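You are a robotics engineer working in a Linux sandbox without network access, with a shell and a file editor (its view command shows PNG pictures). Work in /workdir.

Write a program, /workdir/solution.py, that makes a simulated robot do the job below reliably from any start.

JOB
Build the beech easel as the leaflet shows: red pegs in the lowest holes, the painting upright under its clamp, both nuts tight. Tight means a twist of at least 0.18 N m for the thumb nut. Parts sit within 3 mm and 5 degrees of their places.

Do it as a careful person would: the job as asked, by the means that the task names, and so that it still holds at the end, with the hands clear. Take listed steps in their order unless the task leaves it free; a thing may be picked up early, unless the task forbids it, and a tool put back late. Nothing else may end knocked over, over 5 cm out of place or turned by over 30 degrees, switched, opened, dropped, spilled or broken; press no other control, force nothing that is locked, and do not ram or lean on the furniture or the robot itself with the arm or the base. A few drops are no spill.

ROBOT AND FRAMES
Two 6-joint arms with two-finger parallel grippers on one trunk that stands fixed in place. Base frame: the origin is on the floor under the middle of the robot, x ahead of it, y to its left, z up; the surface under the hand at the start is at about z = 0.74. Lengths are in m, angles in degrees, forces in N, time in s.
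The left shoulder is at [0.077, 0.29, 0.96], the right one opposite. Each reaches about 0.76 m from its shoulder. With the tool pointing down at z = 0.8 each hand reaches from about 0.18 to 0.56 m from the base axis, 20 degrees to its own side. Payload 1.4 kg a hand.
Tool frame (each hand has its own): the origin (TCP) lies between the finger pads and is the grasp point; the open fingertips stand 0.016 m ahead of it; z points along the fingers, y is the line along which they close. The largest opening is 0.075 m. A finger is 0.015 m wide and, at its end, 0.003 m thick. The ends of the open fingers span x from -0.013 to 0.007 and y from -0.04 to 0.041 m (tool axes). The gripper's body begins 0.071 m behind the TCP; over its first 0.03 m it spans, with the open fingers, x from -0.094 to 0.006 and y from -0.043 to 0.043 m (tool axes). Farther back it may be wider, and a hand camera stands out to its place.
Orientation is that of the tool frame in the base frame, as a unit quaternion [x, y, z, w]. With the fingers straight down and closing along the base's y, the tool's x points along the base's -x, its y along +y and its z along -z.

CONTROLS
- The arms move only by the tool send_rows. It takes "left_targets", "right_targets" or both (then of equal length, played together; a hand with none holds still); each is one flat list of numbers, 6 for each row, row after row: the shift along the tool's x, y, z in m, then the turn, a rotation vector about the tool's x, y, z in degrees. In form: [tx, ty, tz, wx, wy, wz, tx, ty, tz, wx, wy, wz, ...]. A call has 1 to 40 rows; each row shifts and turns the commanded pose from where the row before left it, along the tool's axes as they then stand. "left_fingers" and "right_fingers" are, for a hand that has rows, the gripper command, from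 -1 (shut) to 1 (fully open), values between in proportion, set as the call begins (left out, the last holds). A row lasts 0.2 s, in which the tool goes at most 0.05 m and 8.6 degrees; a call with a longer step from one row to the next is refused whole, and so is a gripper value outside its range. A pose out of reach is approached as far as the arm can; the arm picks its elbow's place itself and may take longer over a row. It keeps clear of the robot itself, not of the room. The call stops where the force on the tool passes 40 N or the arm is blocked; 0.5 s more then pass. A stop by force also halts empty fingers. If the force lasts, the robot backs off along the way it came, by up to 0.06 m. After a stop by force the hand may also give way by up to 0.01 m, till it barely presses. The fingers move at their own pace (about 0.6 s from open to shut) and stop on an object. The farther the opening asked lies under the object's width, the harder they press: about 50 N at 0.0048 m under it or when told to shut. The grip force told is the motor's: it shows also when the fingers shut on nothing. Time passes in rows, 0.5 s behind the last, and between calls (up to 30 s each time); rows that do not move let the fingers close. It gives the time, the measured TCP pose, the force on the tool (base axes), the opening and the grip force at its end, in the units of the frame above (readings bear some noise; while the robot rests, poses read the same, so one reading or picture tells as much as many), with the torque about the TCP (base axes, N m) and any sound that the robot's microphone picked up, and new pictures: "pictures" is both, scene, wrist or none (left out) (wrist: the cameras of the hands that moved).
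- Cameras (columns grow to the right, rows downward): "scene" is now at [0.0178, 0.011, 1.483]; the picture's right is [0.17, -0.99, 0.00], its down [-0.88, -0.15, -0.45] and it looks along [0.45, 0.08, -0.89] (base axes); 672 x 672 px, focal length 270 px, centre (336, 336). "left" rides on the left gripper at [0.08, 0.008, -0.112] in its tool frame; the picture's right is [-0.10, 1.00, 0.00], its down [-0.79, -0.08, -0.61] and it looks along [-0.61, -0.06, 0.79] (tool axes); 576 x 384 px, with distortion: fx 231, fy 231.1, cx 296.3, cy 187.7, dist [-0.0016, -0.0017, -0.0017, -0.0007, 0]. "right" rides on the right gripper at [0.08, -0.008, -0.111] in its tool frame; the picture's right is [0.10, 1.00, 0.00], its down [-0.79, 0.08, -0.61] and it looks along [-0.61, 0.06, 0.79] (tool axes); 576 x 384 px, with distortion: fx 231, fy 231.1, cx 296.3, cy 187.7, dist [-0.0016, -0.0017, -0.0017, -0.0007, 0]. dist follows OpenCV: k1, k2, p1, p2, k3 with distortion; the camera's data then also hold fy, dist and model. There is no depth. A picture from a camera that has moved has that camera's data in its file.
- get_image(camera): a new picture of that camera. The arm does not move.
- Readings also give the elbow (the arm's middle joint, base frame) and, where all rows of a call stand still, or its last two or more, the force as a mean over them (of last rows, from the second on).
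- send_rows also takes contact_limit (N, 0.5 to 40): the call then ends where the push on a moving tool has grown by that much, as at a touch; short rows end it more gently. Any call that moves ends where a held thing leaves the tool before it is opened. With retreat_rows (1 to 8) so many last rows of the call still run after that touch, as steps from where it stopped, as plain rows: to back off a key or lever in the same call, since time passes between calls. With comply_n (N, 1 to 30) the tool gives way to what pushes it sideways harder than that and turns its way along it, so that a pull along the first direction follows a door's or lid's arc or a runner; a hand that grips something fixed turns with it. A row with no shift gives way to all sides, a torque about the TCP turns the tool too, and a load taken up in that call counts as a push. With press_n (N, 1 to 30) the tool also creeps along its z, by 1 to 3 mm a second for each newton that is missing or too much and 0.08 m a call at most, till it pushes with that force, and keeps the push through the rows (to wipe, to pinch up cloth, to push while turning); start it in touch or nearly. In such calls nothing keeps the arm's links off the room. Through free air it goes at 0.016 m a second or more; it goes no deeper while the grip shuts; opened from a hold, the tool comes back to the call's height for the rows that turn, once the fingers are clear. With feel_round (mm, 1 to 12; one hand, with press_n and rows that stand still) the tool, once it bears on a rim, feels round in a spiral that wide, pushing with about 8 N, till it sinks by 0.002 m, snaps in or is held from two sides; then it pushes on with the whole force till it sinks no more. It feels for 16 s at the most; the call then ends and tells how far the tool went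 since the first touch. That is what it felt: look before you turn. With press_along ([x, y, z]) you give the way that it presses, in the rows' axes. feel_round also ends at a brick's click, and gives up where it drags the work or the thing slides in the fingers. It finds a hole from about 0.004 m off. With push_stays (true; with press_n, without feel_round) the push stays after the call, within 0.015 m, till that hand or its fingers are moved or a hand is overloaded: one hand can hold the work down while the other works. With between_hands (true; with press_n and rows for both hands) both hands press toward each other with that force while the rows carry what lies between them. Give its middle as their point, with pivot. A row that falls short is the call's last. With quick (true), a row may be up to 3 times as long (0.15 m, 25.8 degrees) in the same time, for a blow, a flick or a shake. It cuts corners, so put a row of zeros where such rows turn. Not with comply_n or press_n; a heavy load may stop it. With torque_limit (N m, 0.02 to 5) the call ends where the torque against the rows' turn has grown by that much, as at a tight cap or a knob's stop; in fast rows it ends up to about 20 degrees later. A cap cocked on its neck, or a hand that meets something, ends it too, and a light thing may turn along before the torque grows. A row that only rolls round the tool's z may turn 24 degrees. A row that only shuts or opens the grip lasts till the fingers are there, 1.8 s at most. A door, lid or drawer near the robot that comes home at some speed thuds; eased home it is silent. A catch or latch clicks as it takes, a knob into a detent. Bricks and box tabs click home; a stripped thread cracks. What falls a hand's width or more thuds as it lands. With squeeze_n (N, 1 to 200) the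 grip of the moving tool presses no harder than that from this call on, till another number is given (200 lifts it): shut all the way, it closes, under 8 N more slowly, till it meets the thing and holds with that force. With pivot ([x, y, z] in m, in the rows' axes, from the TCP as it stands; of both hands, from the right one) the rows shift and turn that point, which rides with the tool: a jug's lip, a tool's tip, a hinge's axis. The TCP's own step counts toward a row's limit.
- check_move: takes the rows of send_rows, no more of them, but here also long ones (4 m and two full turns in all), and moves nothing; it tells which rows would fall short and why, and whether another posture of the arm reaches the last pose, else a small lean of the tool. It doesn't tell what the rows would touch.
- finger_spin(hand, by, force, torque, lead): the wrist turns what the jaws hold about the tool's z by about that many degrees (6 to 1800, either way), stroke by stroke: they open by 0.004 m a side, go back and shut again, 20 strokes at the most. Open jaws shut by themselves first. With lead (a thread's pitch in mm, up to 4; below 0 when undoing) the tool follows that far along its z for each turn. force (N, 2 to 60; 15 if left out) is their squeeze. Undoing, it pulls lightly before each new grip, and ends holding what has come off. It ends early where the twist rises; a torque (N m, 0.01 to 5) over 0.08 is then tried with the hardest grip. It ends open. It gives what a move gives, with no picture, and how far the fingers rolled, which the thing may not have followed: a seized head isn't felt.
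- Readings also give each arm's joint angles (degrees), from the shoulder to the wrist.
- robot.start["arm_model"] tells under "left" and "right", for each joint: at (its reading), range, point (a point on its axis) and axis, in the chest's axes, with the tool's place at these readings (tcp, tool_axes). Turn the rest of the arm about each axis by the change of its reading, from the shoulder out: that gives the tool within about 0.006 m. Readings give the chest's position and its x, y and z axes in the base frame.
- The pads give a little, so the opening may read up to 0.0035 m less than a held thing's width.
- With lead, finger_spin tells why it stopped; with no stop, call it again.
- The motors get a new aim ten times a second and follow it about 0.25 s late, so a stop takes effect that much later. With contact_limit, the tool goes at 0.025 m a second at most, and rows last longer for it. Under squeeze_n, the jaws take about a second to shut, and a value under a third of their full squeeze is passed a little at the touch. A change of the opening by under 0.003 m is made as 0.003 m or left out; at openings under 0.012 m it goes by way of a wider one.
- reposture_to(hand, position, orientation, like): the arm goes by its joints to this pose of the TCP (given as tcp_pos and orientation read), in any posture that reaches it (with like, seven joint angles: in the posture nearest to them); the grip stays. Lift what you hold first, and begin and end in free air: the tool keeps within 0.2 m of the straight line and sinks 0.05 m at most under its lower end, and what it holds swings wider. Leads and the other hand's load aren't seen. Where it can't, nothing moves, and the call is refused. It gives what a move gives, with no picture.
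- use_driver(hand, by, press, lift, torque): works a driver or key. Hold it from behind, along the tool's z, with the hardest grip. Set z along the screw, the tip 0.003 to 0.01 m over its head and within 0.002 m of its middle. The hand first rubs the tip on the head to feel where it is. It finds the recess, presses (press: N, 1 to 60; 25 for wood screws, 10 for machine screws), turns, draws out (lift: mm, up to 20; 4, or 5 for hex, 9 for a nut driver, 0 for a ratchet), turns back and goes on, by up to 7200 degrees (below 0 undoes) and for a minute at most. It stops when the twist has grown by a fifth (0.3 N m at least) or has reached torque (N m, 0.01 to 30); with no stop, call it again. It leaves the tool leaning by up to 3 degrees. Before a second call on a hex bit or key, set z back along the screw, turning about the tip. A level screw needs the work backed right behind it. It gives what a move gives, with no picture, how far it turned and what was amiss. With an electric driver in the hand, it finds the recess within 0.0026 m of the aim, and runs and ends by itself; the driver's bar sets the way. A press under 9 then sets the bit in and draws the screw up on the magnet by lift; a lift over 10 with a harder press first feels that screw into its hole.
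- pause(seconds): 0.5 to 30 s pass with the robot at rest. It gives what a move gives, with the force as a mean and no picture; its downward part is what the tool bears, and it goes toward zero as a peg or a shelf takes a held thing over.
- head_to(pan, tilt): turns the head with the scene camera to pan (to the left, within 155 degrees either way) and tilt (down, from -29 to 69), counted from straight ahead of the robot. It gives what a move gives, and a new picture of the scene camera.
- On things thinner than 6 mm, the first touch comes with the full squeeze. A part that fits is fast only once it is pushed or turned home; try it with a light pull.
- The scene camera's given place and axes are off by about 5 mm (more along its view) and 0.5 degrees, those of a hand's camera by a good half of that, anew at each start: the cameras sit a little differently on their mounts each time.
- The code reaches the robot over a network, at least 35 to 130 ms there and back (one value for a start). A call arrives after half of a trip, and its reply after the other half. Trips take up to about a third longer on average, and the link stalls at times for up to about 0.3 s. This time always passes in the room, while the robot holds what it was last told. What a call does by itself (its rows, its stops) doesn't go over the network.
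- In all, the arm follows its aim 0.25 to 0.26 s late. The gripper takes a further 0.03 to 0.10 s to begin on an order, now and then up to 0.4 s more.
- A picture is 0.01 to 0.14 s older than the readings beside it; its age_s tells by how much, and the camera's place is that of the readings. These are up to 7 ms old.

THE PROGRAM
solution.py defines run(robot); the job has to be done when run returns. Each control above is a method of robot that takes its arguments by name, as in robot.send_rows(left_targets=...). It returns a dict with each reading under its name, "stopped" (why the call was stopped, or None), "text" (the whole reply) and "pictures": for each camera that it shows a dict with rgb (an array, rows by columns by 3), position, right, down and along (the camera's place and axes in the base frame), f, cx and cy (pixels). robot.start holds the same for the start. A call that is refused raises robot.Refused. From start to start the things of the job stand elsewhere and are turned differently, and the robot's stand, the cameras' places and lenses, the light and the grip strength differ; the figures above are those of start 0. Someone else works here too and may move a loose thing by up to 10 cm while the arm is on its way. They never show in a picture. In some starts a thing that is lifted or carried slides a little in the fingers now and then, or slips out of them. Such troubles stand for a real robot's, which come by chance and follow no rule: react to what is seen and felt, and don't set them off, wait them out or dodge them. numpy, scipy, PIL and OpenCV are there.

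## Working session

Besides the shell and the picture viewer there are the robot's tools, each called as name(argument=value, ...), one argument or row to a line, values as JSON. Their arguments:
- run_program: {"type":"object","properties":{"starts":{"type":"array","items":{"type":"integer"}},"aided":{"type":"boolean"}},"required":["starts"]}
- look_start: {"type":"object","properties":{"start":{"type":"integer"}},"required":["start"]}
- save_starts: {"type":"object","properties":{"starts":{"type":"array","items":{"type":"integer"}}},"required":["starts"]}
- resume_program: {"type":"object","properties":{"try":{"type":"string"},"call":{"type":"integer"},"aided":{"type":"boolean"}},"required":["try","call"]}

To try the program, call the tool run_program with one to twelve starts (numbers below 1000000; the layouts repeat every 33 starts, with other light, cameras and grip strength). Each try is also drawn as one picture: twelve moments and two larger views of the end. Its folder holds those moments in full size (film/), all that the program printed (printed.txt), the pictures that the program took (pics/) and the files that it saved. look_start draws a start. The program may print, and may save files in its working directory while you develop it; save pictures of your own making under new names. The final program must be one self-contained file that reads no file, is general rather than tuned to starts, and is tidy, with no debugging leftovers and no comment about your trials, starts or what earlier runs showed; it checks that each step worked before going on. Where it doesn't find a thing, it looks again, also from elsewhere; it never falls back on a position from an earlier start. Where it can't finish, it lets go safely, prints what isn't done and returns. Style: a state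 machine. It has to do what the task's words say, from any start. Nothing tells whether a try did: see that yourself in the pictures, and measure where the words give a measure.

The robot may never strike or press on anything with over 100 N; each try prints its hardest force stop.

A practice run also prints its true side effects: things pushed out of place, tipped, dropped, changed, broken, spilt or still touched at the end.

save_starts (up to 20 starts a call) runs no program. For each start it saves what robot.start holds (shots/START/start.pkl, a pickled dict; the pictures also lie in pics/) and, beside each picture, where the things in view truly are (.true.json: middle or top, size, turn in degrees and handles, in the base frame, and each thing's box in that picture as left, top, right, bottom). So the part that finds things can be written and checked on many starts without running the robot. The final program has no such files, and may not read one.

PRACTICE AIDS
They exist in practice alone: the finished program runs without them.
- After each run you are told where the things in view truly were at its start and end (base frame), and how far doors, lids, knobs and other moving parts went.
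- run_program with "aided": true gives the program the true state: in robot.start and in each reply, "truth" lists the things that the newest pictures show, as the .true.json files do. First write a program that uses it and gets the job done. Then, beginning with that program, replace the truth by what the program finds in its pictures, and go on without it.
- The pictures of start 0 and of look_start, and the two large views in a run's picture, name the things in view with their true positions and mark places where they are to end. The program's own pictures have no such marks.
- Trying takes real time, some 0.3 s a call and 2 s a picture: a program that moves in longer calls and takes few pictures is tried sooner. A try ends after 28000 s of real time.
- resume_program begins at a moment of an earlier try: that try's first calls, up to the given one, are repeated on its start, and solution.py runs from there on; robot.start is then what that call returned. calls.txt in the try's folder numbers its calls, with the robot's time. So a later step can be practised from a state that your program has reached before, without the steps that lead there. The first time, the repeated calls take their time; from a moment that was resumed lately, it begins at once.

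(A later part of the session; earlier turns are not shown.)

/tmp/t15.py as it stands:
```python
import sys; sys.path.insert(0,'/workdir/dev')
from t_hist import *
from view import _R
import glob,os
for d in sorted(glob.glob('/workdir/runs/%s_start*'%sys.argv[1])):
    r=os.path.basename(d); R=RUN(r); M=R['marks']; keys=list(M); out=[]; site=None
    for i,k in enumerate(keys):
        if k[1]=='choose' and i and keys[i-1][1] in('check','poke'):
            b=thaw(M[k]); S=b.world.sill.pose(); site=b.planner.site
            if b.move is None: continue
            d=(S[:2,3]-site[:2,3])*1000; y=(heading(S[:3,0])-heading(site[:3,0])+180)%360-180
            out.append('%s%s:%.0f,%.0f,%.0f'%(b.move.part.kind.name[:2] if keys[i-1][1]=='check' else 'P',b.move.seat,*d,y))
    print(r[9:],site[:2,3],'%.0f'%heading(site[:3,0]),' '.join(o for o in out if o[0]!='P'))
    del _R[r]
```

```bash
cd /workdir/dev; sed -n 118,315p planner.py
```

```text
    def swings(self, part, grasps):
        """The turns (in its frame) that a part may make as it is gripped, with their costs: none first, then some."""
        kind, T = part.kind, part.pose()
        if kind.round and abs(T[2, 2]) > 0.5:
            yield kind.spins[:, None] @ np.tile(SAME, (len(grasps.cost), 1, 1)), 0.0
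            return
        others, balls = self.obstacles([part]), part_balls(kind, 0.02)
        for angles in ([0], [-10, 10], [-20, 20], [-35, 35])[:4 if kind.name == 'peg' else 3]:
            poses = about((T @ grasps.poses)[:, :3, 3], rz(np.array(angles))[:, None]) @ T
            room = others.clearance(carried(poses.reshape(-1, 4, 4), balls)).reshape(poses.shape[:2]) if any(angles) else FAR
            yield inv(T) @ poses, np.where(room > 0.003, angles[-1] / 4, np.inf)

    def picks(self, part, hand, obstacles):
        """For each grasp of a loose part: its cost, the opening, and how the part swings."""
        T = part.pose()
        grasps = grasps_of(part.kind.name, upward_axis(T))
        for swings, cost in self.swings(part, grasps):
            ways = self.ways(T @ swings, grasps)
            cost, slack = cost + reach_cost(hand, ways, self.offset(hand)), np.zeros(ways.shape[:2])
            which = np.isfinite(cost)
            if which.any():
                room, slack[which] = self.room(hand, ways[which][:, :2], grasps.width[np.nonzero(which)[1]], obstacles)
                cost[which] += room
            for failed_hand, tool in self.failed:
                distance, angle = gap(ways[:, :, 1], tool)
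                cost += 2.0 * ((failed_hand == hand) & (distance < 0.015) & (angle < 12))
            if np.isfinite(cost).any():
                break
        best = cost.argmin(0), np.arange(len(grasps.cost))
        return cost[best], slack[best], swings[best]

    def arm_cost(self, kind, seat, hand, easel, poses):
        """How hard it is for an arm to follow the ways (n, k, 4, 4) of some fittings, and one of the routes."""
        ways, offset = easel @ poses, self.offset(hand)
        tilted = np.min([reach_cost(hand, easel @ (moves @ poses[:, 2:3]), offset) for moves in tilts_of(kind.name, seat)], 0)
        if kind.name == 'nut':
            tilted = np.minimum(tilted, 3)
        return np.maximum(reach_cost(hand, ways, offset), tilted) + span_cost(hand, ways[..., 2, :, :]) * (kind.entry > 0)

    def fits(self, kind, up, seat, hand, obstacles, count=200):
        """The fittings that an arm can do where the easel is, with their costs."""
        fittings, easel = fittings_of(kind.name, up, seat, hand), self.easel()
        cost = fittings.cost + self.arm_cost(kind, seat, hand, easel, fittings.poses)
        room, order = np.full(len(cost), np.inf), np.argsort(cost)[:np.isfinite(cost).sum()]
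        for first in range(0, len(order), count):
            which = order[first:first + count]
            width = grasps_of(kind.name, up).width[fittings.grasp[which]]
            ways = easel @ fittings.poses[which]
            room[which] = self.room(hand, ways, width, obstacles, self.SLACKS[1:])[0] + body_cost(hand, ways[:, 2])
            if np.isfinite(room).any() or first > 200:
                break
        return fittings, cost + room

    def pokes(self, kind, seat, hand, obstacles):
        """The tool's poses (easel's frame) in which an arm can push a part home where the easel is, with their costs."""
        ways, cost = pokes_of(kind.name, seat, hand)
        cost = cost + reach_cost(hand, self.easel() @ ways, self.offset(hand))
        some = np.argsort(cost)[:min(200, np.isfinite(cost).sum())]
        if not len(some):
            return ways[:1, 1], np.full(1, np.inf)
        room = self.room(hand, self.easel() @ ways[some, :1], np.zeros(len(some)), obstacles, np.zeros(1))[0]
        return ways[some, 1], cost[some] + room + body_cost(hand, self.easel() @ ways[some, 1])

    # -------- where the easel is built

    def choose_site(self):
        """Finds where the easel is best built: every seat within easy reach, few loose parts in the way."""
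        x, y, yaw = [a.ravel() for a in np.meshgrid(np.arange(0.25, 0.56, 0.01), np.arange(-0.42, 0.43, 0.02),
                                                    np.arange(0, 360, 10.0))]
        sites = shift(x, y, TABLE_Z) @ rz(yaw) @ shift(y=-POSTS_Y * MM)
        outline = apply(sites, np.vstack([corners(box.ravel()) for box in self.FOOTPRINT]))
        sites = sites[self.world.table_room(outline).min(1) > 0.018]
        fetch = {(kind, hand): self.fetch_cost(kind, hand) for kind in ORDER for hand in HANDS}
        cost = sum(np.minimum(*[risk(self.rough_fit(kind, seat, hand, sites)) + fetch[kind, hand] for hand in HANDS])
                   for kind in ORDER for seat in range(len(kind.seats)))
        cost += sum(np.minimum(*[risk(self.rough_poke(seat, hand, sites)) for hand in HANDS]) for seat in (0, 1))
        sites, cost = sites[np.argsort(cost)[:1500]], np.sort(cost)[:1500]
        area = Obstacles().add(SAME, self.FOOTPRINT)
        crowding = sum(0.4 * (area.clearance(carried(inv(sites) @ part.pose(), part_balls(part.kind, 0.03))) < self.ELBOW_ROOM)
                       for part in self.world.parts[1:])
        afar = np.maximum(*[norm(apply(sites, Y * POSTS_Y * MM)[:, :2] - SHOULDER[hand][:2]) for hand in HANDS])
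        crowding += np.square(np.maximum(afar - 0.64, 0) / 0.08)
        rated = []
        for k in np.argsort(cost + crowding):
            if all(np.dot(gap(sites[k], site), [30, 0.06]) > 1 for _, site in rated):
                self.site = sites[k]
                rated.append(((self.site_cost(fetch) + cost[k]) / 2 + crowding[k], self.site))
            if np.isfinite([total for total, _ in rated]).sum() > 7 or len(rated) > 60:
                break
        total, site = min(rated, key=lambda rating: rating[0], default=(np.inf, None))
        self.site = site if np.isfinite(total) else None
        return self.site is not None

    def fetch_cost(self, kind, hand):
        """The cost of having the other hand pass on those parts of a kind that lie too far off."""
        far = [self.picks(part, hand, self.obstacles(self.loose()))[0].min() > 3 for part in self.loose(kind)]
        return np.mean(far) * (4.0 if kind is self.world.sill.kind else 0.5)

    def rough_fit(self, kind, seat, hand, sites):
        fittings = fittings_of(kind.name, upward_axis(kind.rest), seat, hand)
        some = best_few(fittings.cost, 60, 5.0)
        ways, cost = fittings.poses[some], fittings.cost[some]
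        return self.tabled(hand, sites, ways[:, 2], lambda easel: self.arm_cost(kind, seat, hand, easel, ways) + cost)

    def rough_poke(self, seat, hand, sites):
        ways, cost = pokes_of('peg', seat, hand)
        return self.tabled(hand, sites, ways[:, 1], lambda easel: reach_cost(hand, easel @ ways, self.offset(hand)) + cost)

    @staticmethod
    def tabled(hand, sites, poses, costs):
        """The least cost of working in one of some poses at many sites, allowing for a little drift.

        The arm's share comes from a table by distance and turn as seen from the shoulder.
        """
        shoulder, distances, turns = SHOULDER[hand] * [1, 1, 0], np.arange(0.16, 0.67, 0.02), np.arange(-180, 181, 10.0)
        grid = at(shoulder) @ shift(distances[:, None], 0, TABLE_Z) @ rz(turns) @ shift(y=-POSTS_Y * MM)
        table = RegularGridInterpolator((distances, turns), np.minimum(costs(grid[:, :, None, None]), 20), 'linear', False, 20)
        posts = apply(sites, Y * POSTS_Y * MM) - shoulder
        turn = (heading(sites[:, :3, 0]) - heading(posts) + 180) % 360 - 180
        ahead, index = np.unique(np.round(shift(y=-sites[:, 1, 3]) @ sites, 6), axis=0, return_inverse=True)
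        body = body_cost(hand, (ahead[:, None] @ poses).reshape(-1, 4, 4)).reshape(len(ahead), -1)[index.ravel()]
        here, *drifted = [(table((norm(posts[:, :2]) + out, np.clip(turn + round, -180, 180))) + body).min(1)
                          for out, round in ((0, 0), (-0.016, 0), (0.016, 0), (0, -5), (0, 5))]
        return (here + np.max(drifted, 0)) / 2

    def site_cost(self, fetch):
        obstacles = self.obstacles_then(ORDER[-1], self.loose())
        total = sum(min(risk(self.pokes(KINDS['peg'], seat, hand, obstacles)[1].min()) for hand in HANDS) for seat in (0, 1))
        for kind in sorted(ORDER, key=lambda kind: kind.name not in ('peg', 'ledge', 'upright')):
            obstacles = self.obstacles_then(kind, self.loose())
            for seat in range(len(kind.seats)) if np.isfinite(total) else ():
                total += min(risk(self.fits(kind, upward_axis(kind.rest), seat, hand, obstacles, 25)[1].min(initial=np.inf))
                             + fetch[kind, hand] for hand in HANDS)
        return total

    def way_home(self, hand):
        """The tool's pose that takes the easel, held by a part, back to its site; None if that is needless or not free."""
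        now, area = self.world.tools[hand].pose(), Obstacles().add(self.site, self.FOOTPRINT)
        home = self.site @ inv(self.easel()) @ now
        room = min([FAR] + [area.clearance(carried(part.pose()[None], part_balls(part.kind)))[0] for part in self.loose()])
        drifted = (np.array(gap(self.site, self.easel())) > (0.008, 3)).any()
        return home if drifted and room > 0.012 and reach_cost(hand, line(now, home, 0.01), self.offset(hand)) < 8 else None

    # -------- where the free hand looks on from

    def vantage(self, hand, points, busy, blind):
        """Joint angles from which a hand's camera sees some points well, and from another side than the other does.

        Along `blind`, if that is a direction, the other camera tells nothing.
        """
        world = self.world
        azimuth, elevation, away, roll = [a.ravel() for a in np.meshgrid(
            np.arange(0, 360, 12.0), (12, 24, 36, 50), (0.17, 0.2, 0.24, 0.29, 0.35, 0.42), (-70, -35, 0, 35, 70))]
        eyes = at(points.mean(0)) @ rz(azimuth) @ rx(90 + elevation) @ shift(z=-away) @ rz(roll) @ rx(-18)
        q = ik(hand, eyes @ inv(world.cameras[hand].local()))
        keep = joint_margin(q - self.offset(hand)) > 5
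        q, eyes = q[keep], eyes[keep, :3, 3]
        things = [thing[:2] for thing in world.scenery()]

        def sharpness(eye):
            sight = points - eye
            clear = cast(things, eye, unit(sight))[0] > norm(sight) - 0.002
            on_way = eye + sight[:, None] * np.linspace(0, 1, 12)[:, None]
            clear &= Space.apart(np.pad(on_way, ((0, 0), (0, 0), (0, 1))), limbs) > 0.01
            across = np.eye(3) - 0.98 * unit(sight)[:, :, None] * unit(sight)[:, None]
            return across * (np.where(clear, 1, 0.15) / np.square(norm(sight)))[:, None, None]

        limbs = arm_balls(link_frames(OTHER[hand], world.tools[OTHER[hand]].angles()))
        sighted = np.eye(3) - 0.95 * np.outer(blind, blind)
        first = sighted @ sharpness(world.cameras[OTHER[hand]].pose()[:3, 3]) @ sighted
        free = Space(hand, world.opening[hand], self.obstacles(), other=busy).clearance(q) > 0.022
        doubt = [np.trace(np.linalg.inv(first + sharpness(eye)), axis1=1, axis2=2).sum()
                 * (1 + (norm(eye - world.cameras[hand].pose()[:3, 3]) < 0.06)) for eye in eyes[free]]
        return q[free][np.argmin(doubt)] if doubt else None

    # -------- the next move

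    def next_move(self, kind):
        """The next move toward filling a seat of this kind, or None."""
        for part in filter(self.intrudes, self.loose()):
            move = self.aside(part) or self.unblock(part)
            if move:
                return move
        parts = self.loose(kind)
        for part in filter(Part.overturned, parts):
            move = self.tip(part) or self.unblock(part)
            if move:
                return move
        ideal, balls = min((self.ideal(part) for part in parts), key=lambda option: option[0])
        direct = cheapest(map(self.direct, parts))
        if direct and direct.cost < ideal + 2 * self.DETOUR:
            return direct
        move = cheapest([direct] + [self.aside(part) for part in parts])
        if not move or move.cost > ideal + 4 * self.DETOUR:
            cleared = self.clear(balls, parts)
            move = cleared or (move if move and move.cost < self.DEAD_END else cheapest(map(self.unblock, parts)) or move)
        return move
```

```bash
cd /workdir/dev; cat routes.py; cat harness.py | head -150; cat mk.py; cat /tmp/t12.py
```

```text
# ---------------------------------------------------------------- ways into the seats
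# A tight joint is entered tilted: one corner is dipped in beside its place, slid to the wall, sunk and righted.
# Offsets from the seat are in mm and tilts are rotation vectors, both in the easel's axes.

X, Y, NIL = np.array([1.0, 0, 0]), np.array([0, 1.0, 0]), np.zeros(3)


@dataclass
class Step:
    """Where a corner is to go. Along `wall` it meets a wall on the way, which may yield with the whole easel.

    A fine step is checked by a look and set again; a dip is made by the shoulder alone, so that it stays in line.
    With `press` (N) the part bears on a rim and is wiped along it to the wall.
    """
    offset: np.ndarray
    tilt: np.ndarray = (0, 0, 0)
    wall: np.ndarray = (0, 0, 0)
    tries: int = 2
    press: float = 0.0
    fine: bool = False
    dip: bool = False


@dataclass
class Stage:
    """Steps of a corner, the first touching nothing, that are to take the part's mouths, or it alone, below a height."""
    corner: np.ndarray
    steps: list
    below: float
    alone: bool = False


def hook(rim, width, toward, tilt, offset=NIL, lean=NIL, press=2.5, pull=2.5):
    """The steps that set the high edge of a tilted joint on the rim and wipe it on till it drops in at the wall."""
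    dip, roll = width * abs(math.sin(math.radians(tilt))), np.cross(UP, toward * tilt)
    return [Step(offset - 4.5 * toward + UP * (rim + dip + 2), lean + roll),
            Step(offset + pull * toward + UP * (rim - 0.5), lean + roll, toward, press=press),
            Step(offset + toward + UP * (rim - 6), lean + 0.5 * roll, toward, tries=1)]


def foot_route(side):
    across = hook(28, 24, side * X, 8, 6 * Y, -9 * X) + [Step((0, 5.5, 20), -8 * X, tries=1)]
    along = hook(13.9, 29, -Y, -8)
    return [Stage(np.array([-12 * side, 38.7, 0]), across, 23.5), Stage(np.array([0, 38.7, 0]), along, 10.5)]


def rail_route(side):
    near = hook(24.5, 25, side * X, -7, -10 * Y)[:2] + [Step((side, -10, 19), -6.5 * side * Y, side * X, tries=1)]
    far = [Step((-4.5 * side, -9, 30.5), -6 * side * Y), Step((-4.5 * side, -9, 26), -5 * side * Y, tries=1),
           Step((3 * side, -9, 24), -5 * side * Y, side * X, press=1.5),
           Step((side, -9, 18), -side * Y, side * X, tries=1), Step((0, -8, 13), 1.5 * side * Y, tries=1)]
    back = hook(12.2, 16, Y, 10, pull=4) + [Step((0, 0.5, 3), tries=1)]
    return [Stage(np.array([-43.4 * side, 0, 0]), near, 22.5, alone=True),
            Stage(np.array([68.6 * side, 0, 0]), far, 21.5, alone=True), Stage(np.array([0, -8, 12.3]), back, 8)]


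def upright_route(x, y):
    tilt = np.cross(12 * x * X + 9 * y * Y, -UP)
    steps = [Step((-2.7 * x, -3 * y, 24), tilt), Step((-2.7 * x, -3 * y, 19.7), tilt, tries=3),
             Step((3 * x, -1.5 * y, 19.7), tilt, x * X), Step((1.2 * x, 4.5 * y, 19.5), tilt, y * Y),
             Step((3 * x, 2.5 * y, 16), 0.6 * tilt, x * X + y * Y), Step((1.5 * x, 1.5 * y, 11), 0.15 * tilt, tries=1)]
    return [Stage(np.array([6 * x, 9 * y, -21]), steps, 16.5)]


def peg_route(toward, aside=NIL):
    """The peg keeps advancing, so that it stays in touch while the easel gives way and centres itself on it."""
    tilt = np.cross(24 * toward, Y)
    steps = [Step(aside - 3.3 * toward - 24 * Y, tilt, tries=4, fine=True), Step(aside - 3.3 * toward - 19 * Y, tilt),
             Step(aside - toward - 17.3 * Y, tilt, tries=1), Step(aside + 1.2 * toward - 16.3 * Y, tilt, tries=1),
             Step(1.2 * toward - 14.5 * Y, 0.55 * tilt, tries=1), Step(0.5 * toward - 11.5 * Y, 0.1 * tilt, tries=1)]
    return [Stage(22 * Y + 3.7 * toward, steps, 17)]


def nut_route(aside):
    return [Stage(NIL, [Step(aside + 12.2 * UP, tries=4, fine=True), Step(aside + 4 * UP, dip=True)], 7.6)]


HOME = {'painting': Step((1.2, 3.8, 0), 2 * X), 'clamp': Step((0, -1.5, 0))}


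def straight_route(kind):
    way, rim, aside = kind.way_in, kind.entry / MM, HOME.get(kind.name, Step(NIL)).offset * X
    ledges = [(rim, 14), (rim - 21.8, 9)] if kind.name in ('ledge', 'clamp') else [(rim, min(rim, 8))]
    return [Stage(kind.mouth / MM, [Step(aside - way * (top + 2.5), tries=4, fine=kind.name == 'painting'),
                                    Step(aside - way * (top - depth), tries=1)], top - 0.55 * depth) for top, depth in ledges]


@functools.cache
def routes_of(name, seat):
    """The routes into a seat, each a list of stages."""
    signs = list(itertools.product((1, -1), repeat=2))
    if name == 'foot':
        return [foot_route(side) for side in (1, -1)]
    if name == 'dipper rail':
        return [rail_route(side) for side in (1, -1)]
    if name == 'upright':
        return [upright_route(*sign) for sign in signs]
    if name == 'peg':
        return [peg_route(UP, aside * X) for aside in (0, 1, -1)] + [peg_route(X), peg_route(-X)]
    if name == 'nut':
        return [nut_route(aside) for aside in (NIL, NIL, *apply(rz(np.array([0, 120, 240, 60, 180, 300])), 1.2 * X))]
    return [straight_route(KINDS[name])]


def displacement(seat, corner, step):
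    """The motion, in the easel's frame, from a seat to a step of a route."""
    tilt = about(apply(seat, corner * MM), twisted(np.r_[NIL, np.radians(step.tilt)]))
    return at(np.array(step.offset) * MM) @ tilt


@functools.cache
def tilts_of(name, seat):
    """For each route into a seat, the motions to those of its steps that differ in tilt; for a nut, a long stroke."""
    T = KINDS[name].seats[seat]
    if name == 'nut':
        return [about(T[:3, 3], rz(np.arange(-90, -161, -35)))]
    return [np.array(list({tuple(np.round(np.divide(step.tilt, 8))): displacement(T, stage.corner, step)
                           for stage in route[::-1] for step in stage.steps[::-1]}.values())[::-1])
            for route in routes_of(name, seat)]

import pickle,copyreg,os,time,zlib,traceback,base64,io
np.set_printoptions(precision=2,suppress=True,linewidth=200)
def _kind(n): return KINDS[n]
class _P(pickle.Pickler):
    def persistent_id(s,o):
        if isinstance(o,Kind): return ('k',o.name)
        if isinstance(o,Proxy): return ('r',)
        if isinstance(o,dict) and 'pictures' in o: return ('n',None)
        if isinstance(o,type) and globals().get(o.__name__) is o: return ('c',o.__name__)
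        if type(o).__name__=='method': return ('m',o.__name__)
    def reducer_override(s,o):
        t=type(o)
        if globals().get(t.__name__) is t and not isinstance(o,type) and t.__module__==Kind.__module__ and hasattr(o,'__dict__'):
            return object.__new__,(t,),o.__dict__
        return NotImplemented
class _U(pickle.Unpickler):
    robot=None
    def persistent_load(s,p):
        return KINDS[p[1]] if p[0]=='k' else s.robot if p[0]=='r' else globals().get(p[1],Dev) if p[0]=='c' else p[1]
def freeze(b):
    f=io.BytesIO(); _P(f).dump(b); return zlib.compress(f.getvalue(),1)
def thaw(data,robot=None):
    u=_U(io.BytesIO(zlib.decompress(data))); u.robot=robot; b=u.load()
    if isinstance(getattr(b,'state',None),str): b.state=getattr(b,b.state,b.state)
    return b
def pack(p):
    p=dict(p); p['rgb']=cv2.imencode('.png',np.ascontiguousarray(p['rgb'][:,:,:3]))[1]; return p
def unpack(p):
    p=dict(p); p['rgb']=cv2.imdecode(p['rgb'],1); return p
WALL={}
class Proxy:
    def __init__(s,robot,n=0): s.r,s.n,s.start,s.Refused,s.log,s.last,s.truth=robot,n,robot.start,robot.Refused,[],robot.start,robot.start.get('truth')
    def __getattr__(s,name):
        def f(**kw):
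            s.n+=1; t0=time.time()
            try: r=getattr(s.r,name)(**kw); k='pic' if r.get('pictures') else 'call'; WALL[k]=WALL.get(k,0)+time.time()-t0
            except s.Refused as e:
                print('  REFUSED',name,e); raise
            if 'time_s' in r and 'left_wrist_force' in r: s.last=r
            if r.get('truth'): s.truth=r['truth']
            s.log.append((s.n,name,kw,{k:v for k,v in r.items() if k!='pictures'}))
            x=extra(r)
            if x: print('  #%d'%s.n,x)
            return r
        return f
def extra(r):
    return ' | '.join(l for l in r['text'].split('\n') if l and not l.startswith(('stops so far','time_s','left_','right_','left joints','right joints','chest','head pan','picture','truth','taken')))[:600]
def vec(t): return '%s mm %s deg'%((t[:3]*1000).round(1),np.degrees(t[3:]).round(1))
def truth_errors(w,truth):
    out=[]
    for p in w.parts:
        c=[t for t in truth if NAME.get(t['name'])==p.kind.name]
        if p.found and c:
            t=min(c,key=lambda t:norm(p.middle()-t['centre'])); d=(p.middle()-t['centre'])*1000
            out.append((p,d,t))
    return out
def rel_err(w,p,truth):
    E={q:t for q,d,t in truth_errors(w,truth)}
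    if p not in E or w.sill not in E: return None
    S=w.sill.pose(); d=(E[w.sill]['yaw']-heading(S[:3,0])+90)%180-90; d=np.sign(d)*max(abs(d)-0.5,0)
    true=(np.array(E[p]['centre'])-E[w.sill]['centre'])@(S@rz(d))[:3,:3]
    return ((p.middle()-w.sill.middle())@S[:3,:3]-true)*1000
class Dev(Builder):
    STOP=None; TROUBLES=99; MAXCALLS=900; MAXTIME=1200
    def run(self):
        import sys
        R=self.arms.robot; n0,t0=R.n,time.time(); steps=0; OUT[:]=[open('log.stream','wb')]; screen=sys.stdout; sys.stdout=open('out.txt','w')
        try:
            while self.state:
                m=self.move
                print('#%d %.0fs %s %s'%(R.n,R.last['time_s'],self.state.__name__,'' if m is None or self.state.__name__=='choose' else '%s %s seat %s'%(m.part.kind.name,m.hand,m.seat)))
                keep('marks',(R.n,self.state.__name__),freeze(self)); steps+=1
                if self.STOP and self.STOP(): break
                if R.n-n0>self.MAXCALLS or time.time()-t0>self.MAXTIME or steps>self.MOST_STEPS: print('CAP'); break
                self.step()
                if self.troubles>self.TROUBLES: break
        except Exception: traceback.print_exc(file=__import__('sys').stdout)
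        print('WALL %.0f cpu %.0f'%(time.time()-t0,time.process_time()),{k:int(v) for k,v in WALL.items()})
        try: self.verdict()
        except Exception: traceback.print_exc(file=__import__('sys').stdout)
        for l in R.log: keep('log',None,l)
        OUT[0].close(); sys.stdout.close(); sys.stdout=screen
        print(*[l[:300] for l in open('out.txt').read().split('\n') if l.startswith(('Trouble','VERDICT','WALL','CAP','Done','Not done','Traceback'))][-8:],sep='\n')
    def step(self):
        f=self.state
        def g():
            self.state=f
            try: return f()
            except Trouble: raise
            except Exception: traceback.print_exc(file=__import__('sys').stdout); raise
        self.state=g; super().step()
    def look(self,reply,camera,*a,**k):
        R=self.arms.robot
        if KEEP: keep('looks',None,(R.n,camera,freeze(self),pack(reply['pictures'][camera]),reply.get('truth')))
        pic=super().look(reply,camera,*a,**k); m=self.move; s=LAST[0]
        e=''
        if m and reply.get('truth'):
            E={p:d for p,d,t in truth_errors(self.world,reply['truth'])}; w=self.world
            if m.part in E and w.sill in E and w.sill.seat is not None and m.part is not w.sill: e='err %s sill %s'%(rel_err(w,m.part,reply['truth']).round(1),E[w.sill].round(0))
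        print('  %s#%d'%('look' if not m or camera==m.hand else 'eye2',R.n),' '.join('%s:%.2f'%(p.kind.name[:4],v) for p,v in s.items() if v<0.4 or m and p is m.part),e)
        return pic
    def tell(self,r,late):
        h=self.move.hand; t=r[h+'_wrist_torque'][2]
        if not late or t>0.12: print('   turn #%d h=%.1f turned %.0f late %d T %.2f F %s'%(self.arms.robot.n,self.height(),self.move.turned,late,t,r[h+'_wrist_force']))
    def note_poke(self):
        m=self.move; R=self.arms.robot; tip=FINGER_Z[0]*MM*UP; E=self.socket()
        print('   poke #%d tip'%R.n,((apply(self.world.tools[m.hand].pose(),tip)-apply(self.poking(0),tip))@E[:3,:3]/MM).round(1),'out %.1f'%self.forward(),'BRACED'*m.braced,'F',(E[:3,:3].T@R.last[m.hand+'_wrist_force']).round(0))
    def verdict(self):
        R=self.arms.robot; T=R.get_image(camera='scene').get('truth')
        if not T: return
        S=[t for t in T if t['name']=='easel sill']
        if not S or self.world.sill.seat is None: return
        yaw=S[0]['yaw']; yaw+=180*(math.cos(math.radians(yaw-heading(self.world.sill.pose()[:3,0])))<0)
        E=at(np.array(S[0]['centre'])*[1,1,0]+UP*TABLE_Z)@rz(yaw); out=[]
        for t in T:
            k=KINDS.get(NAME.get(t['name']))
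            if k is None or k.name=='sill': continue
            d=min((apply(inv(E),t['centre'])-apply(s,k.shape.middle) for s in k.seats),key=norm)*1000
            if norm(d)<40: out.append('%s %s%s'%(k.name[:4],','.join('%.0f'%v for v in d).replace('-0','0'),' t%d'%t['tilt'] if 1<t.get('tilt',0)<40 else ''))
        print('VERDICT',' | '.join(out))
    def note(self,easel,corner,step):
        m=self.move; R=self.arms.robot; t=np.degrees(Rotation.from_matrix((inv(easel)@m.part.pose()@inv(m.target))[:3,:3]).as_rotvec())
        f=lambda v:' '.join('%.1f'%x for x in v).replace('.0','')
        print('   #%d r%d'%(R.n,m.tried[-1]),(f(step.offset)+' / '+f(step.tilt)) if step else 'SEEN h=%.1f'%self.height(),' at',f(self.offset(easel,corner)),'/',f(t),' F',' '.join('%.0f'%x for x in easel[:3,:3].T@R.last[m.hand+'_wrist_force']))
_settle=Arms.settle
def settle(self,hand,pose,tolerance,point=None,*a,**k):
    t=self.world.tools[hand]; p=pose[:3,3] if point is None else point; out=[]; f=self.follow
    def err(): return (tolerance@twist(SAME,inv(at(p))@pose@inv(t.pose())@at(p)))
    out.append(err()); n=self.robot.n
    def g(*a,**kk): r=f(*a,**kk); out.append(err()); return r
    self.follow=g
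    try: r=_settle(self,hand,pose,tolerance,point,*a,**k)
    finally: del self.follow
    if point is None: print('  settle',' '.join('%.1f'%norm(e) for e in out),out[-1].round(1))
    return r
Arms.settle=settle
_wipe=Arms.wipe
def wipe(self,hand,way,point,press,along,arrived):
    t=self.world.tools[hand]; P=inv(t.pose())@at(point); out=[]
    def note():
        d=((t.pose()@P)[:3,3]-point)*1000; F=np.array(self.robot.last[hand+'_wrist_force']); out.append('%.1f,%.1f(%.0f,%.0f)'%(d@along,d[2],-F@along,F[2]))
    def arr(): note(); return arrived()
    _wipe(self,hand,way,point,press,along,arr); note(); print('      wipe',' '.join(out))
Arms.wipe=wipe
OUT=[]; KEEP=True
def keep(kind,key,value): pickle.dump((kind,key,value),OUT[0])
def load(r):
    d=f'/workdir/runs/{r}/'
    if os.path.exists(d+'log.pkl'): return pickle.load(open(d+'log.pkl','rb'))
"""mk.py EXP [run call state]: builds solution.py from the modules, the harness and an experiment file."""
import sys,pickle,base64
MODS='head kin shapes parts eye belief space world finder grasps routes planner arms builder'.split()
import os
src=''.join(open(f'/workdir/dev/{m}.py').read() for m in MODS if os.path.exists(f'/workdir/dev/{m}.py'))
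if sys.argv[1]!='final':
    src+=open('/workdir/dev/dbg.py').read()+open('/workdir/dev/harness.py').read()+open(f'/workdir/dev/{sys.argv[1]}.py').read()
    if len(sys.argv)>2:
        from view import RUN; marks=RUN(sys.argv[2])['marks']
        keys=[k for k in marks if k[0]==int(sys.argv[3]) and (len(sys.argv)<5 or k[1]==sys.argv[4])]
        print(keys[0]); src+='\nRESUME=(%d,%r)\n'%(keys[0][0],base64.b64encode(marks[keys[0]]))
open('/workdir/solution.py','w').write(src)
import sys; sys.path.insert(0,'/workdir/dev')
from fake import *
def up(b):
    for p in b.world.parts: p.shy=False; p.sure=p.seat is not None and p is not b.world.sill
    if b.move: b.move.braced=False; b.move.strokes=0
    return b
r,kind,state,steps=sys.argv[1:5]
M=RUN(r)['marks']
for k in M:
    if k[1]==state:
        b=thaw(M[k])
        if b.move and b.move.part.kind.name==kind: break
print(k); b=up(b)
if len(sys.argv)>5: exec(sys.argv[5])
drive(b,r,int(steps))
```

```bash
cd /workdir/dev; python3 /tmp/t15.py 048 2>&1 | cut -c1-260 | head -40; cat grasps.py | sed -n 1,146p
```

```text
33 [ 0.453 -0.172] -40 fo0:-6,-18,1 fo1:-9,-30,-1 di0:-1,-7,-1 up0:-3,-9,1 up1:-1,-7,2 pe1:-1,-7,2 pe0:-0,-8,2 le0:-0,-8,2 pa0:-0,-8,1 cl0:-1,-8,2 he0:-0,-8,2 nu0:3,-4,-2 nu1:7,-3,-2 cu0:42,-38,-9
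37 [ 0.453 -0.172] -40 fo0:-3,-14,-0 fo1:-9,-17,-1 di0:2,-4,-1 up0:-3,-7,2 up1:8,13,16 pe0:7,13,16
38 [ 0.453 -0.172] -40 fo0:-2,-3,0 fo1:-6,-9,-1 di0:1,-5,-0 up0:2,-3,0 up1:3,1,2 pe1:6,5,5 pe0:6,6,4 le0:6,6,4 pa0:6,7,4 cl0:6,7,4 he0:7,7,4 nu0:8,9,4 nu1:13,12,1 cu0:18,18,-1
45 [ 0.453 -0.172] -40 fo0:-7,-4,1 fo1:-14,-12,-2 di0:-5,-4,-1 up0:-4,-5,-1 up1:-2,-4,0 pe1:-1,-3,1 pe0:1,-4,-1 le0:2,-4,-1 pa0:1,-5,-1 cl0:2,-5,-1
46 [ 0.453 -0.172] -40 fo0:-4,-8,0 fo1:-9,-10,-1 di0:4,-6,-1 up0:3,-5,-1 up1:5,-3,0 pe0:5,-1,-1 le0:26,59,27
47 [ 0.453 -0.172] -40 fo0:-6,-10,1 fo1:-13,-15,-1 di0:-3,-9,-1 up0:-5,-10,-0
48 [ 0.453 -0.172] -40 fo0:-7,-7,1 fo1:-12,-15,-2 di0:-4,-5,-1 up0:-6,-5,0 up1:-6,-4,2 pe1:-6,-3,2 pe0:-4,-3,1 le0:-3,-2,1 pa0:-4,-3,1 cl0:-5,-4,1 he0:-4,-4,1 nu0:-3,-3,1
50 [ 0.453 -0.172] -40 fo0:-0,-16,1 fo1:-2,-21,-1 di0:2,-6,-0 up0:-1,-8,1 up1:0,-6,3 pe1:2,-6,3 pe0:2,-5,3 le0:3,-5,3 pa0:3,-5,3 cl0:2,-6,3 he0:3,-5,3 nu0:5,-4,2 nu1:9,-2,3
51 [ 0.453 -0.172] -40 fo0:-3,-9,1 fo1:-8,-36,-5 di0:-2,-6,-1 up0:-2,-6,-1 up1:-1,-5,0 pe1:19,25,7 pe0:19,27,7 le0:19,28,7 pa0:19,28,7 cl0:20,29,7 he0:19,28,7 nu0:24,32,3 nu1:28,37,3 cu0:36,49,1
53 [ 0.453 -0.172] -40 fo0:-8,-9,-0 fo1:-11,-21,-1 di0:-1,-2,-0 up0:-3,-2,0 up1:-1,-1,2 pe1:-2,-1,3 pe0:-1,0,2 le0:-2,0,2 pa0:-2,0,2 cl0:-2,0,1 he0:-1,0,2 nu0:-1,0,1 nu1:13,-14,11 cu0:18,-8,7
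54 [ 0.453 -0.172] -40 fo0:-4,-12,1 fo1:-8,-17,-0 di0:-3,-7,0 up0:-2,-6,0 up1:-1,-5,2 pe1:-0,-5,2 pe0:0,-5,1 le0:1,-4,1 pa0:1,-4,1 cl0:0,-5,1 he0:1,-3,1 nu0:3,-3,1 nu1:10,0,-2 cu0:20,8,-2
56 [ 0.453 -0.172] -40 fo0:-7,-9,-0 fo1:-19,-19,-4 di0:-3,-3,-0 up0:-5,-6,2 up1:-5,-4,3 pe1:-6,-4,3 pe0:-5,-2,2 le0:-5,-1,2 pa0:-5,-2,2 cl0:-7,-3,2 he0:-5,-2,2 nu0:-4,-1,1 nu1:0,3,3 cu0:10,18,5

# ---------------------------------------------------------------- grasps

@dataclass
class Grasps:
    """Tool poses in a part's frame, with the width gripped, the fingers' overlap and a cost."""
    poses: np.ndarray
    width: np.ndarray
    overlap: np.ndarray
    cost: np.ndarray

    def __getitem__(self, which):
        return Grasps(self.poses[which], self.width[which], self.overlap[which], self.cost[which])


@functools.cache
def grasps_of(name, up):
    """The ways to take a part from above when its axis `up` (a tuple) points up."""
    kind, up = KINDS[name], np.array(up, float)
    upward = int(np.abs(up).argmax())
    pitch = np.r_[-55:56:5.0]
    rows = []
    for box, across, flip in itertools.product(np.array(kind.grips, float).reshape(-1, 3, 2) * MM, range(3), (1, -1)):
        width, along = np.ptp(box[across]), 3 - upward - across
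        if across == upward or width > 0.06 or kind.round and (across or flip < 0 and upward == 2):
            continue
        bottom, top = np.sort(box[upward] * up[upward])
        tip = max(bottom + 0.003, top - 0.023)
        y = np.eye(3)[across] * flip
        level = at(np.zeros(3), np.c_[np.cross(y, -up), y, -up])
        inset = max(np.ptp(box[along]) / 2 - 0.008, 0)
        for offset in np.linspace(-inset, inset, 2 * int(inset / 0.009 + 0.5) + 1):
            point = box.mean(1) + np.eye(3)[along] * offset
            point[upward] = 0
            height = tip + 0.007 * np.cos(np.radians(pitch)) + 0.006 * np.abs(np.sin(np.radians(pitch)))
            poses = at(point + up * height[:, None]) @ level @ ry(pitch) @ shift(z=-0.009)
            cost = (np.square((point[along] - kind.spot[along]) / 0.045) + np.square(pitch / 35)
                    + 1.5 * (level[:3, 0] @ kind.view < -0.5) + 1.5 * (top - tip < 0.0091 < kind.shape.hi[2] - 0.006))
            overlap = ((kind.bulk * up[:, None]).max() - tip) / np.cos(np.radians(pitch))
            rows.append((poses, np.full(len(pitch), width), overlap, cost))
    if not rows:
        raise Trouble(f'the {name} cannot be taken as it lies')
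    grasps = Grasps(*[np.concatenate(column) for column in zip(*rows)])
    lying = resting(kind, tuple(up))
    room, _ = hand_room('left', lying @ grasps.poses, grasps.width, Obstacles().add_part(kind, lying))
    return grasps[np.isfinite(room_cost(room))]


def hand_room(hand, poses, width, obstacles, table_z=TABLE_Z, slack=(0.014, 0.009)):
    """The room that the opened hand has at some poses, and by how much it is best opened there."""
    room = np.zeros((len(slack), len(poses)))
    for w, (k, extra) in itertools.product(np.unique(width), enumerate(slack)):
        balls = hand_balls(hand, min(w + extra, FULL_OPENING))
        for some in np.array_split(np.nonzero(width == w)[0], len(poses) // 200 + 1):
            if len(some):
                placed = carried(poses[some], balls)
                room[k, some] = np.minimum(obstacles.clearance(placed), over_table(placed, table_z) * 2)
    return room.max(0), np.array(slack)[room.argmax(0)]


def room_cost(room):
    return np.where(room > 0.0028, np.square(np.maximum(0.007 - room, 0) / 0.003), np.inf)


def reach_cost(hand, poses, offset):
    """Poses (..., n, 4, 4) that an arm is to pass through: what it costs that they are near its limits."""
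    q = ik(hand, poses)
    margin = joint_margin(q - offset).min(-1)
    smooth = np.nan_to_num(np.abs(np.diff(q, axis=-2)).max((-1, -2), initial=0), nan=99) < 50
    stretch = np.square(np.maximum(62 - q[..., 2].min(-1), 0) / 18)
    return np.where((margin > 3) & smooth, np.square(np.maximum(12 - margin, 0) / 7) + stretch, np.inf)


def span_cost(hand, poses):
    """The cost of fitting a part far from the shoulder, where the arm moves more coarsely."""
    return np.square(np.maximum(norm(poses[..., :2, 3] - SHOULDER[hand][:2]) - 0.3, 0) / 0.12)


def body_cost(hand, poses):
    """The cost of working close to the robot's own body."""
    return np.square(np.maximum(0.035 - ROBOT.clearance(carried(poses, HULL_BALLS[hand])), 0) / 0.01)


def seats_before(kind, seat):
    """The parts that may be on the easel when this one goes on, with their seats."""
    return [(other, T) for other in ORDER[:ORDER.index(kind) + 1] for k, T in enumerate(other.seats)
            if other is not kind or k != seat]


@dataclass
class Fittings:
    """Ways to put a part in its seat: grasp, spin, the tool's poses on the way (easel's frame), cost, opening."""
    grasp: np.ndarray
    spin: np.ndarray
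    poses: np.ndarray
    cost: np.ndarray
    slack: np.ndarray


@functools.cache
def fittings_of(name, up, seat, hand):
    kind, grasps = KINDS[name], grasps_of(name, up)
    spin, grasp = [a.ravel() for a in np.indices((len(kind.spins), len(grasps.cost)))]
    seated = kind.seats[seat] @ kind.spins[spin] @ grasps.poses[grasp]
    obstacles, with_part = Obstacles(), Obstacles().add_part(kind, kind.seats[seat])
    for other, T in seats_before(kind, seat):
        obstacles.add_part(other, T)
    with_part.boxes += obstacles.boxes
    room, slack = hand_room(hand, seated, grasps.width[grasp], with_part, 0.0)
    keep = np.isfinite(room_cost(room)) & ((seated[:, 2, 2] < -0.75) | (name != 'nut'))
    spin, grasp, seated, room, slack = spin[keep], grasp[keep], seated[keep], room[keep], slack[keep]
    way = [at(-kind.way_in * back) @ seated for back in steps(0, kind.entry + HOVER, 0.015)]
    out = seated @ shift(z=-grasps.overlap[grasp] - 0.006)
    tilted = [tilts_of(name, seat)[0][0] @ seated] if name == 'peg' else []
    for poses in way[1:] + [out] + tilted:
        room = np.minimum(room, hand_room(hand, poses, grasps.width[grasp], obstacles, 0.0, (0.012,))[0] + 0.001)
    cost = room_cost(room) + grasps.cost[grasp] * (3 if name == 'nut' else 1)
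    keep = np.isfinite(cost)
    last = [about(kind.seats[seat][:3, 3], rz(-turn)) @ seated for turn in (30, 60, 90)] if name == 'nut' else [out]
    poses = np.stack([way[-1], way[len(way) // 2], seated] + last, 1)
    return Fittings(grasp[keep], spin[keep], poses[keep], cost[keep], slack[keep])


def fingertips(way, azimuths, pitches, rolls):
    """Turns of the shut hand about the origin, placed so that its fingertips touch there when it moves along a way."""
    azimuth, pitch, roll = [a.ravel() for a in np.meshgrid(azimuths, pitches, rolls)]
    tools = rz(90 + azimuth) @ ry(pitch - 90) @ DOWN @ rz(roll)
    tips = apply(tools, corners((FINGER_BACK[0], FINGER_FRONT, -FINGER_OUTSIDE[0], FINGER_OUTSIDE[0], FINGER_Z[0], FINGER_Z[0])))
    ahead = (tips @ way)[..., None]
    touch = (tips * np.exp(ahead)).sum(1) / np.exp(ahead).sum(1)
    return at(-(touch + (ahead.max(1) - (touch @ way)[:, None]) * way) * MM) @ tools, azimuth


@functools.cache
def pokes_of(name, seat, hand):
    """Ways (easel's frame) that bring the shut fingertips from the front to a seated part, and their costs."""
    poked, obstacles = KINDS[name], Obstacles()
    for kind in ORDER:
        for T in np.delete(kind.seats, [seat] * (kind is poked), 0):
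            obstacles.add_part(kind, T)
    tools, azimuth = fingertips(np.array([0, 1.0, 0]), np.r_[-50:51:10.0], np.r_[10:41:5.0], np.r_[0:360:15.0])
    home = at(apply(poked.seats[seat], poked.front * MM)) @ tools
    room = np.minimum(*[hand_room(hand, shift(y=y) @ home, np.zeros(len(home)), obstacles, 0.0, (0.0,))[0] for y in (-0.015, 0)])
    steep = np.degrees(np.arcsin(unit(apply(tools, (0.08, 0, -0.112)))[:, 2]))
    cost = np.square(np.maximum(0.005 - room, 0) / 0.002) + np.square(np.maximum(steep - 40, 0) / 10) + np.square(azimuth / 60)
    return np.stack([shift(y=-0.025) @ home, home], 1)[room > 0.0015], cost[room > 0.0015]
```

```bash
cd /workdir/dev; grep -n "def joint_margin" -A6 kin.py; grep -n "^LIMITS" -A2 kin.py; sed -n 1,95p belief.py; cat fake.py | head -80; cat e1.py e12.py
```

```text
151:def joint_margin(q):
152-    """How far the joints are from their stops, from a stretched elbow and from a folded wrist."""
153-    low, high = LIMITS[:, 0] + [60, 0, 6, 0, 12, 0], LIMITS[:, 1] - [60, 0, 0, 0, 12, 0]
154-    return np.nan_to_num(np.minimum(q - low, high - q).min(-1), nan=-99.0)
155-
10:LIMITS = np.array([[-148, 173], [-88, 118], [24, 175], [-88, 88], [2, 178], [-118, 118]], float)
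11-UPPER_ARM, FOREARM, FOREARM_BEND = 0.264, math.hypot(0.06, 0.245), math.atan2(0.06, 0.245)
12-TABLE_Z = 0.74

# ---------------------------------------------------------------- what is known, and how well
# One Kalman filter holds the errors of the joint readings, the cameras' mounts and the parts' poses.

def spread(shift_mm, turn_degrees):
    return np.r_[np.ones(3) * shift_mm * MM, np.radians(np.ones(3) * turn_degrees)]


def on_table(shift_mm, turn_degrees):
    return spread((shift_mm, shift_mm, 0.05), (0.05, 0.05, turn_degrees))


class Belief:
    def __init__(self):
        self.mean, self.covariance = np.zeros(0), np.zeros((0, 0))

    def grow(self, n):
        self.mean, self.covariance = np.pad(self.mean, (0, n)), np.pad(self.covariance, (0, n))
        return np.arange(len(self.mean) - n, len(self.mean))

    def fade(self, slots, keep, noise):
        """Keeps a share of what is known of some numbers and adds noise to them."""
        scale = np.ones(len(self.mean))
        scale[slots] = keep
        self.mean = self.mean * scale
        self.covariance = self.covariance * np.outer(scale, scale)
        self.covariance[slots, slots] += np.square(noise)

    def root(self):
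        values, vectors = np.linalg.eigh(self.covariance)
        return vectors * np.sqrt(np.maximum(values, 0))


class Frame:
    """A pose within a parent frame (or in the base frame), uncertain by a twist about a pivot."""

    def __init__(self, belief):
        self.belief, self.slots = belief, belief.grow(6)
        self.parent, self.nominal, self.pivot, self.spread = None, SAME, np.zeros(3), np.zeros(6)

    def fix(self, parent, nominal, doubt, pivot=None):
        self.parent, self.nominal, self.spread = parent, nominal, doubt
        self.pivot = nominal[:3, 3] if pivot is None else pivot
        self.belief.fade(self.slots, 0, doubt)
        return self

    def stir(self, doubt):
        self.belief.fade(self.slots, 1, doubt)

    def local(self):
        return about(self.pivot, twisted(self.belief.mean[self.slots])) @ self.nominal

    def pose(self):
        return self.parent.pose() @ self.local() if self.parent else self.local()

    def jacobian(self):
        """How each number of the state moves this frame, as twists about the base's origin."""
        J = self.parent.jacobian() if self.parent else np.zeros((6, len(self.belief.mean)))
        T = self.parent.pose() if self.parent else SAME
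        axes, pivot = T[:3, :3], apply(T, self.pivot + self.belief.mean[self.slots[:3]])
        J[:, self.slots] = np.block([[axes, np.cross(pivot, axes.T).T], [np.zeros((3, 3)), axes]])
        return J


class Tool:
    """A hand's true frame: its joint readings are off by a steady part and by one that changes as it moves."""
    STEADY = np.radians([1.7, 1.8, 1.8, 1.8, 1.8, 1.8])
    CHANGING = np.radians([0.25, 0.25, 0.3, 0.35, 0.35, 0.4])

    def __init__(self, belief, hand, readings):
        self.belief, self.hand, self.readings = belief, hand, readings
        self.steady, self.changing = belief.grow(6), belief.grow(6)
        belief.fade(self.steady, 0, self.STEADY)
        belief.fade(self.changing, 0, self.CHANGING)

    def moved(self, readings):
        keep = math.exp(-max(norm(readings - self.readings) - 0.1, 0) / 25)
        self.belief.fade(self.changing, keep, self.CHANGING * math.sqrt(1 - keep * keep))
        self.readings = readings

    def play(self):
        return 0.6 * self.STEADY

    def stir(self, doubt):
        self.belief.fade(self.steady, 1, doubt)

    def offset(self):
        return np.degrees(self.belief.mean[self.steady] + self.belief.mean[self.changing])

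    def angles(self):
        return self.readings + self.offset()

    def pose(self):
        return fk(self.hand, self.angles())

"""A kinematic stand-in for the robot: only for catching Python errors in new states."""
from view import *
class Fake:
    class Refused(Exception): pass
    def __init__(s,b,r):
        s.b=b; s.n=0; L=RUN(r); s.pic={l[1]:unpack(l[3]) for l in L['looks'][:40]}; s.last=dict([l[3] for l in L['log'] if 'left_wrist_force' in l[3]][-1]); s.last['truth']=None
        for p in s.pic.values(): p['rgb']=p['rgb']*0+128
        s.q={h:b.world.tools[h].readings.copy() for h in HANDS}; s.open=dict(b.world.opening)
    def __getattr__(s,name):
        def f(**kw):
            s.n+=1; r=dict(s.last,stopped=None,text='',pictures=s.pic)
            for h in HANDS:
                if h+'_targets' in kw: s.q[h]=s.b.arms.aim[h]-Arms.SAG
                if h+'_fingers' in kw:
                    m=s.b.move; s.open[h]=max((kw[h+'_fingers']+1)*0.0375,m.grasp.width if m and m.hand==h else 0)
                T=fk(h,s.q[h]); r[h+'_tcp_pos']=T[:3,3]; r[h+'_orientation']=Rotation.from_matrix(T[:3,:3]).as_quat(); r[h+'_joint angles']=np.insert(s.q[h],2,0); r[h+'_opening']=s.open[h]
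            return r
        return f
def drive(b,r,steps):
    b.arms.robot=Fake(b,r); b.__class__=Dev; globals()['KEEP']=False
    import view; Dev.look.__globals__['KEEP']=False
    b.finder.check=lambda *a,**k:None
    for _ in range(steps):
        print('#%d'%b.arms.robot.n,b.state.__name__); b.step()
        if b.state is None: break
class E(Dev):
    TROUBLES=6; MAXTIME=6600; MAXCALLS=2400
def run(robot): launch(robot,E)
class E(Dev):
    TROUBLES=5; MAXTIME=5400; MAXCALLS=25
def run(robot): launch(robot,E)
```

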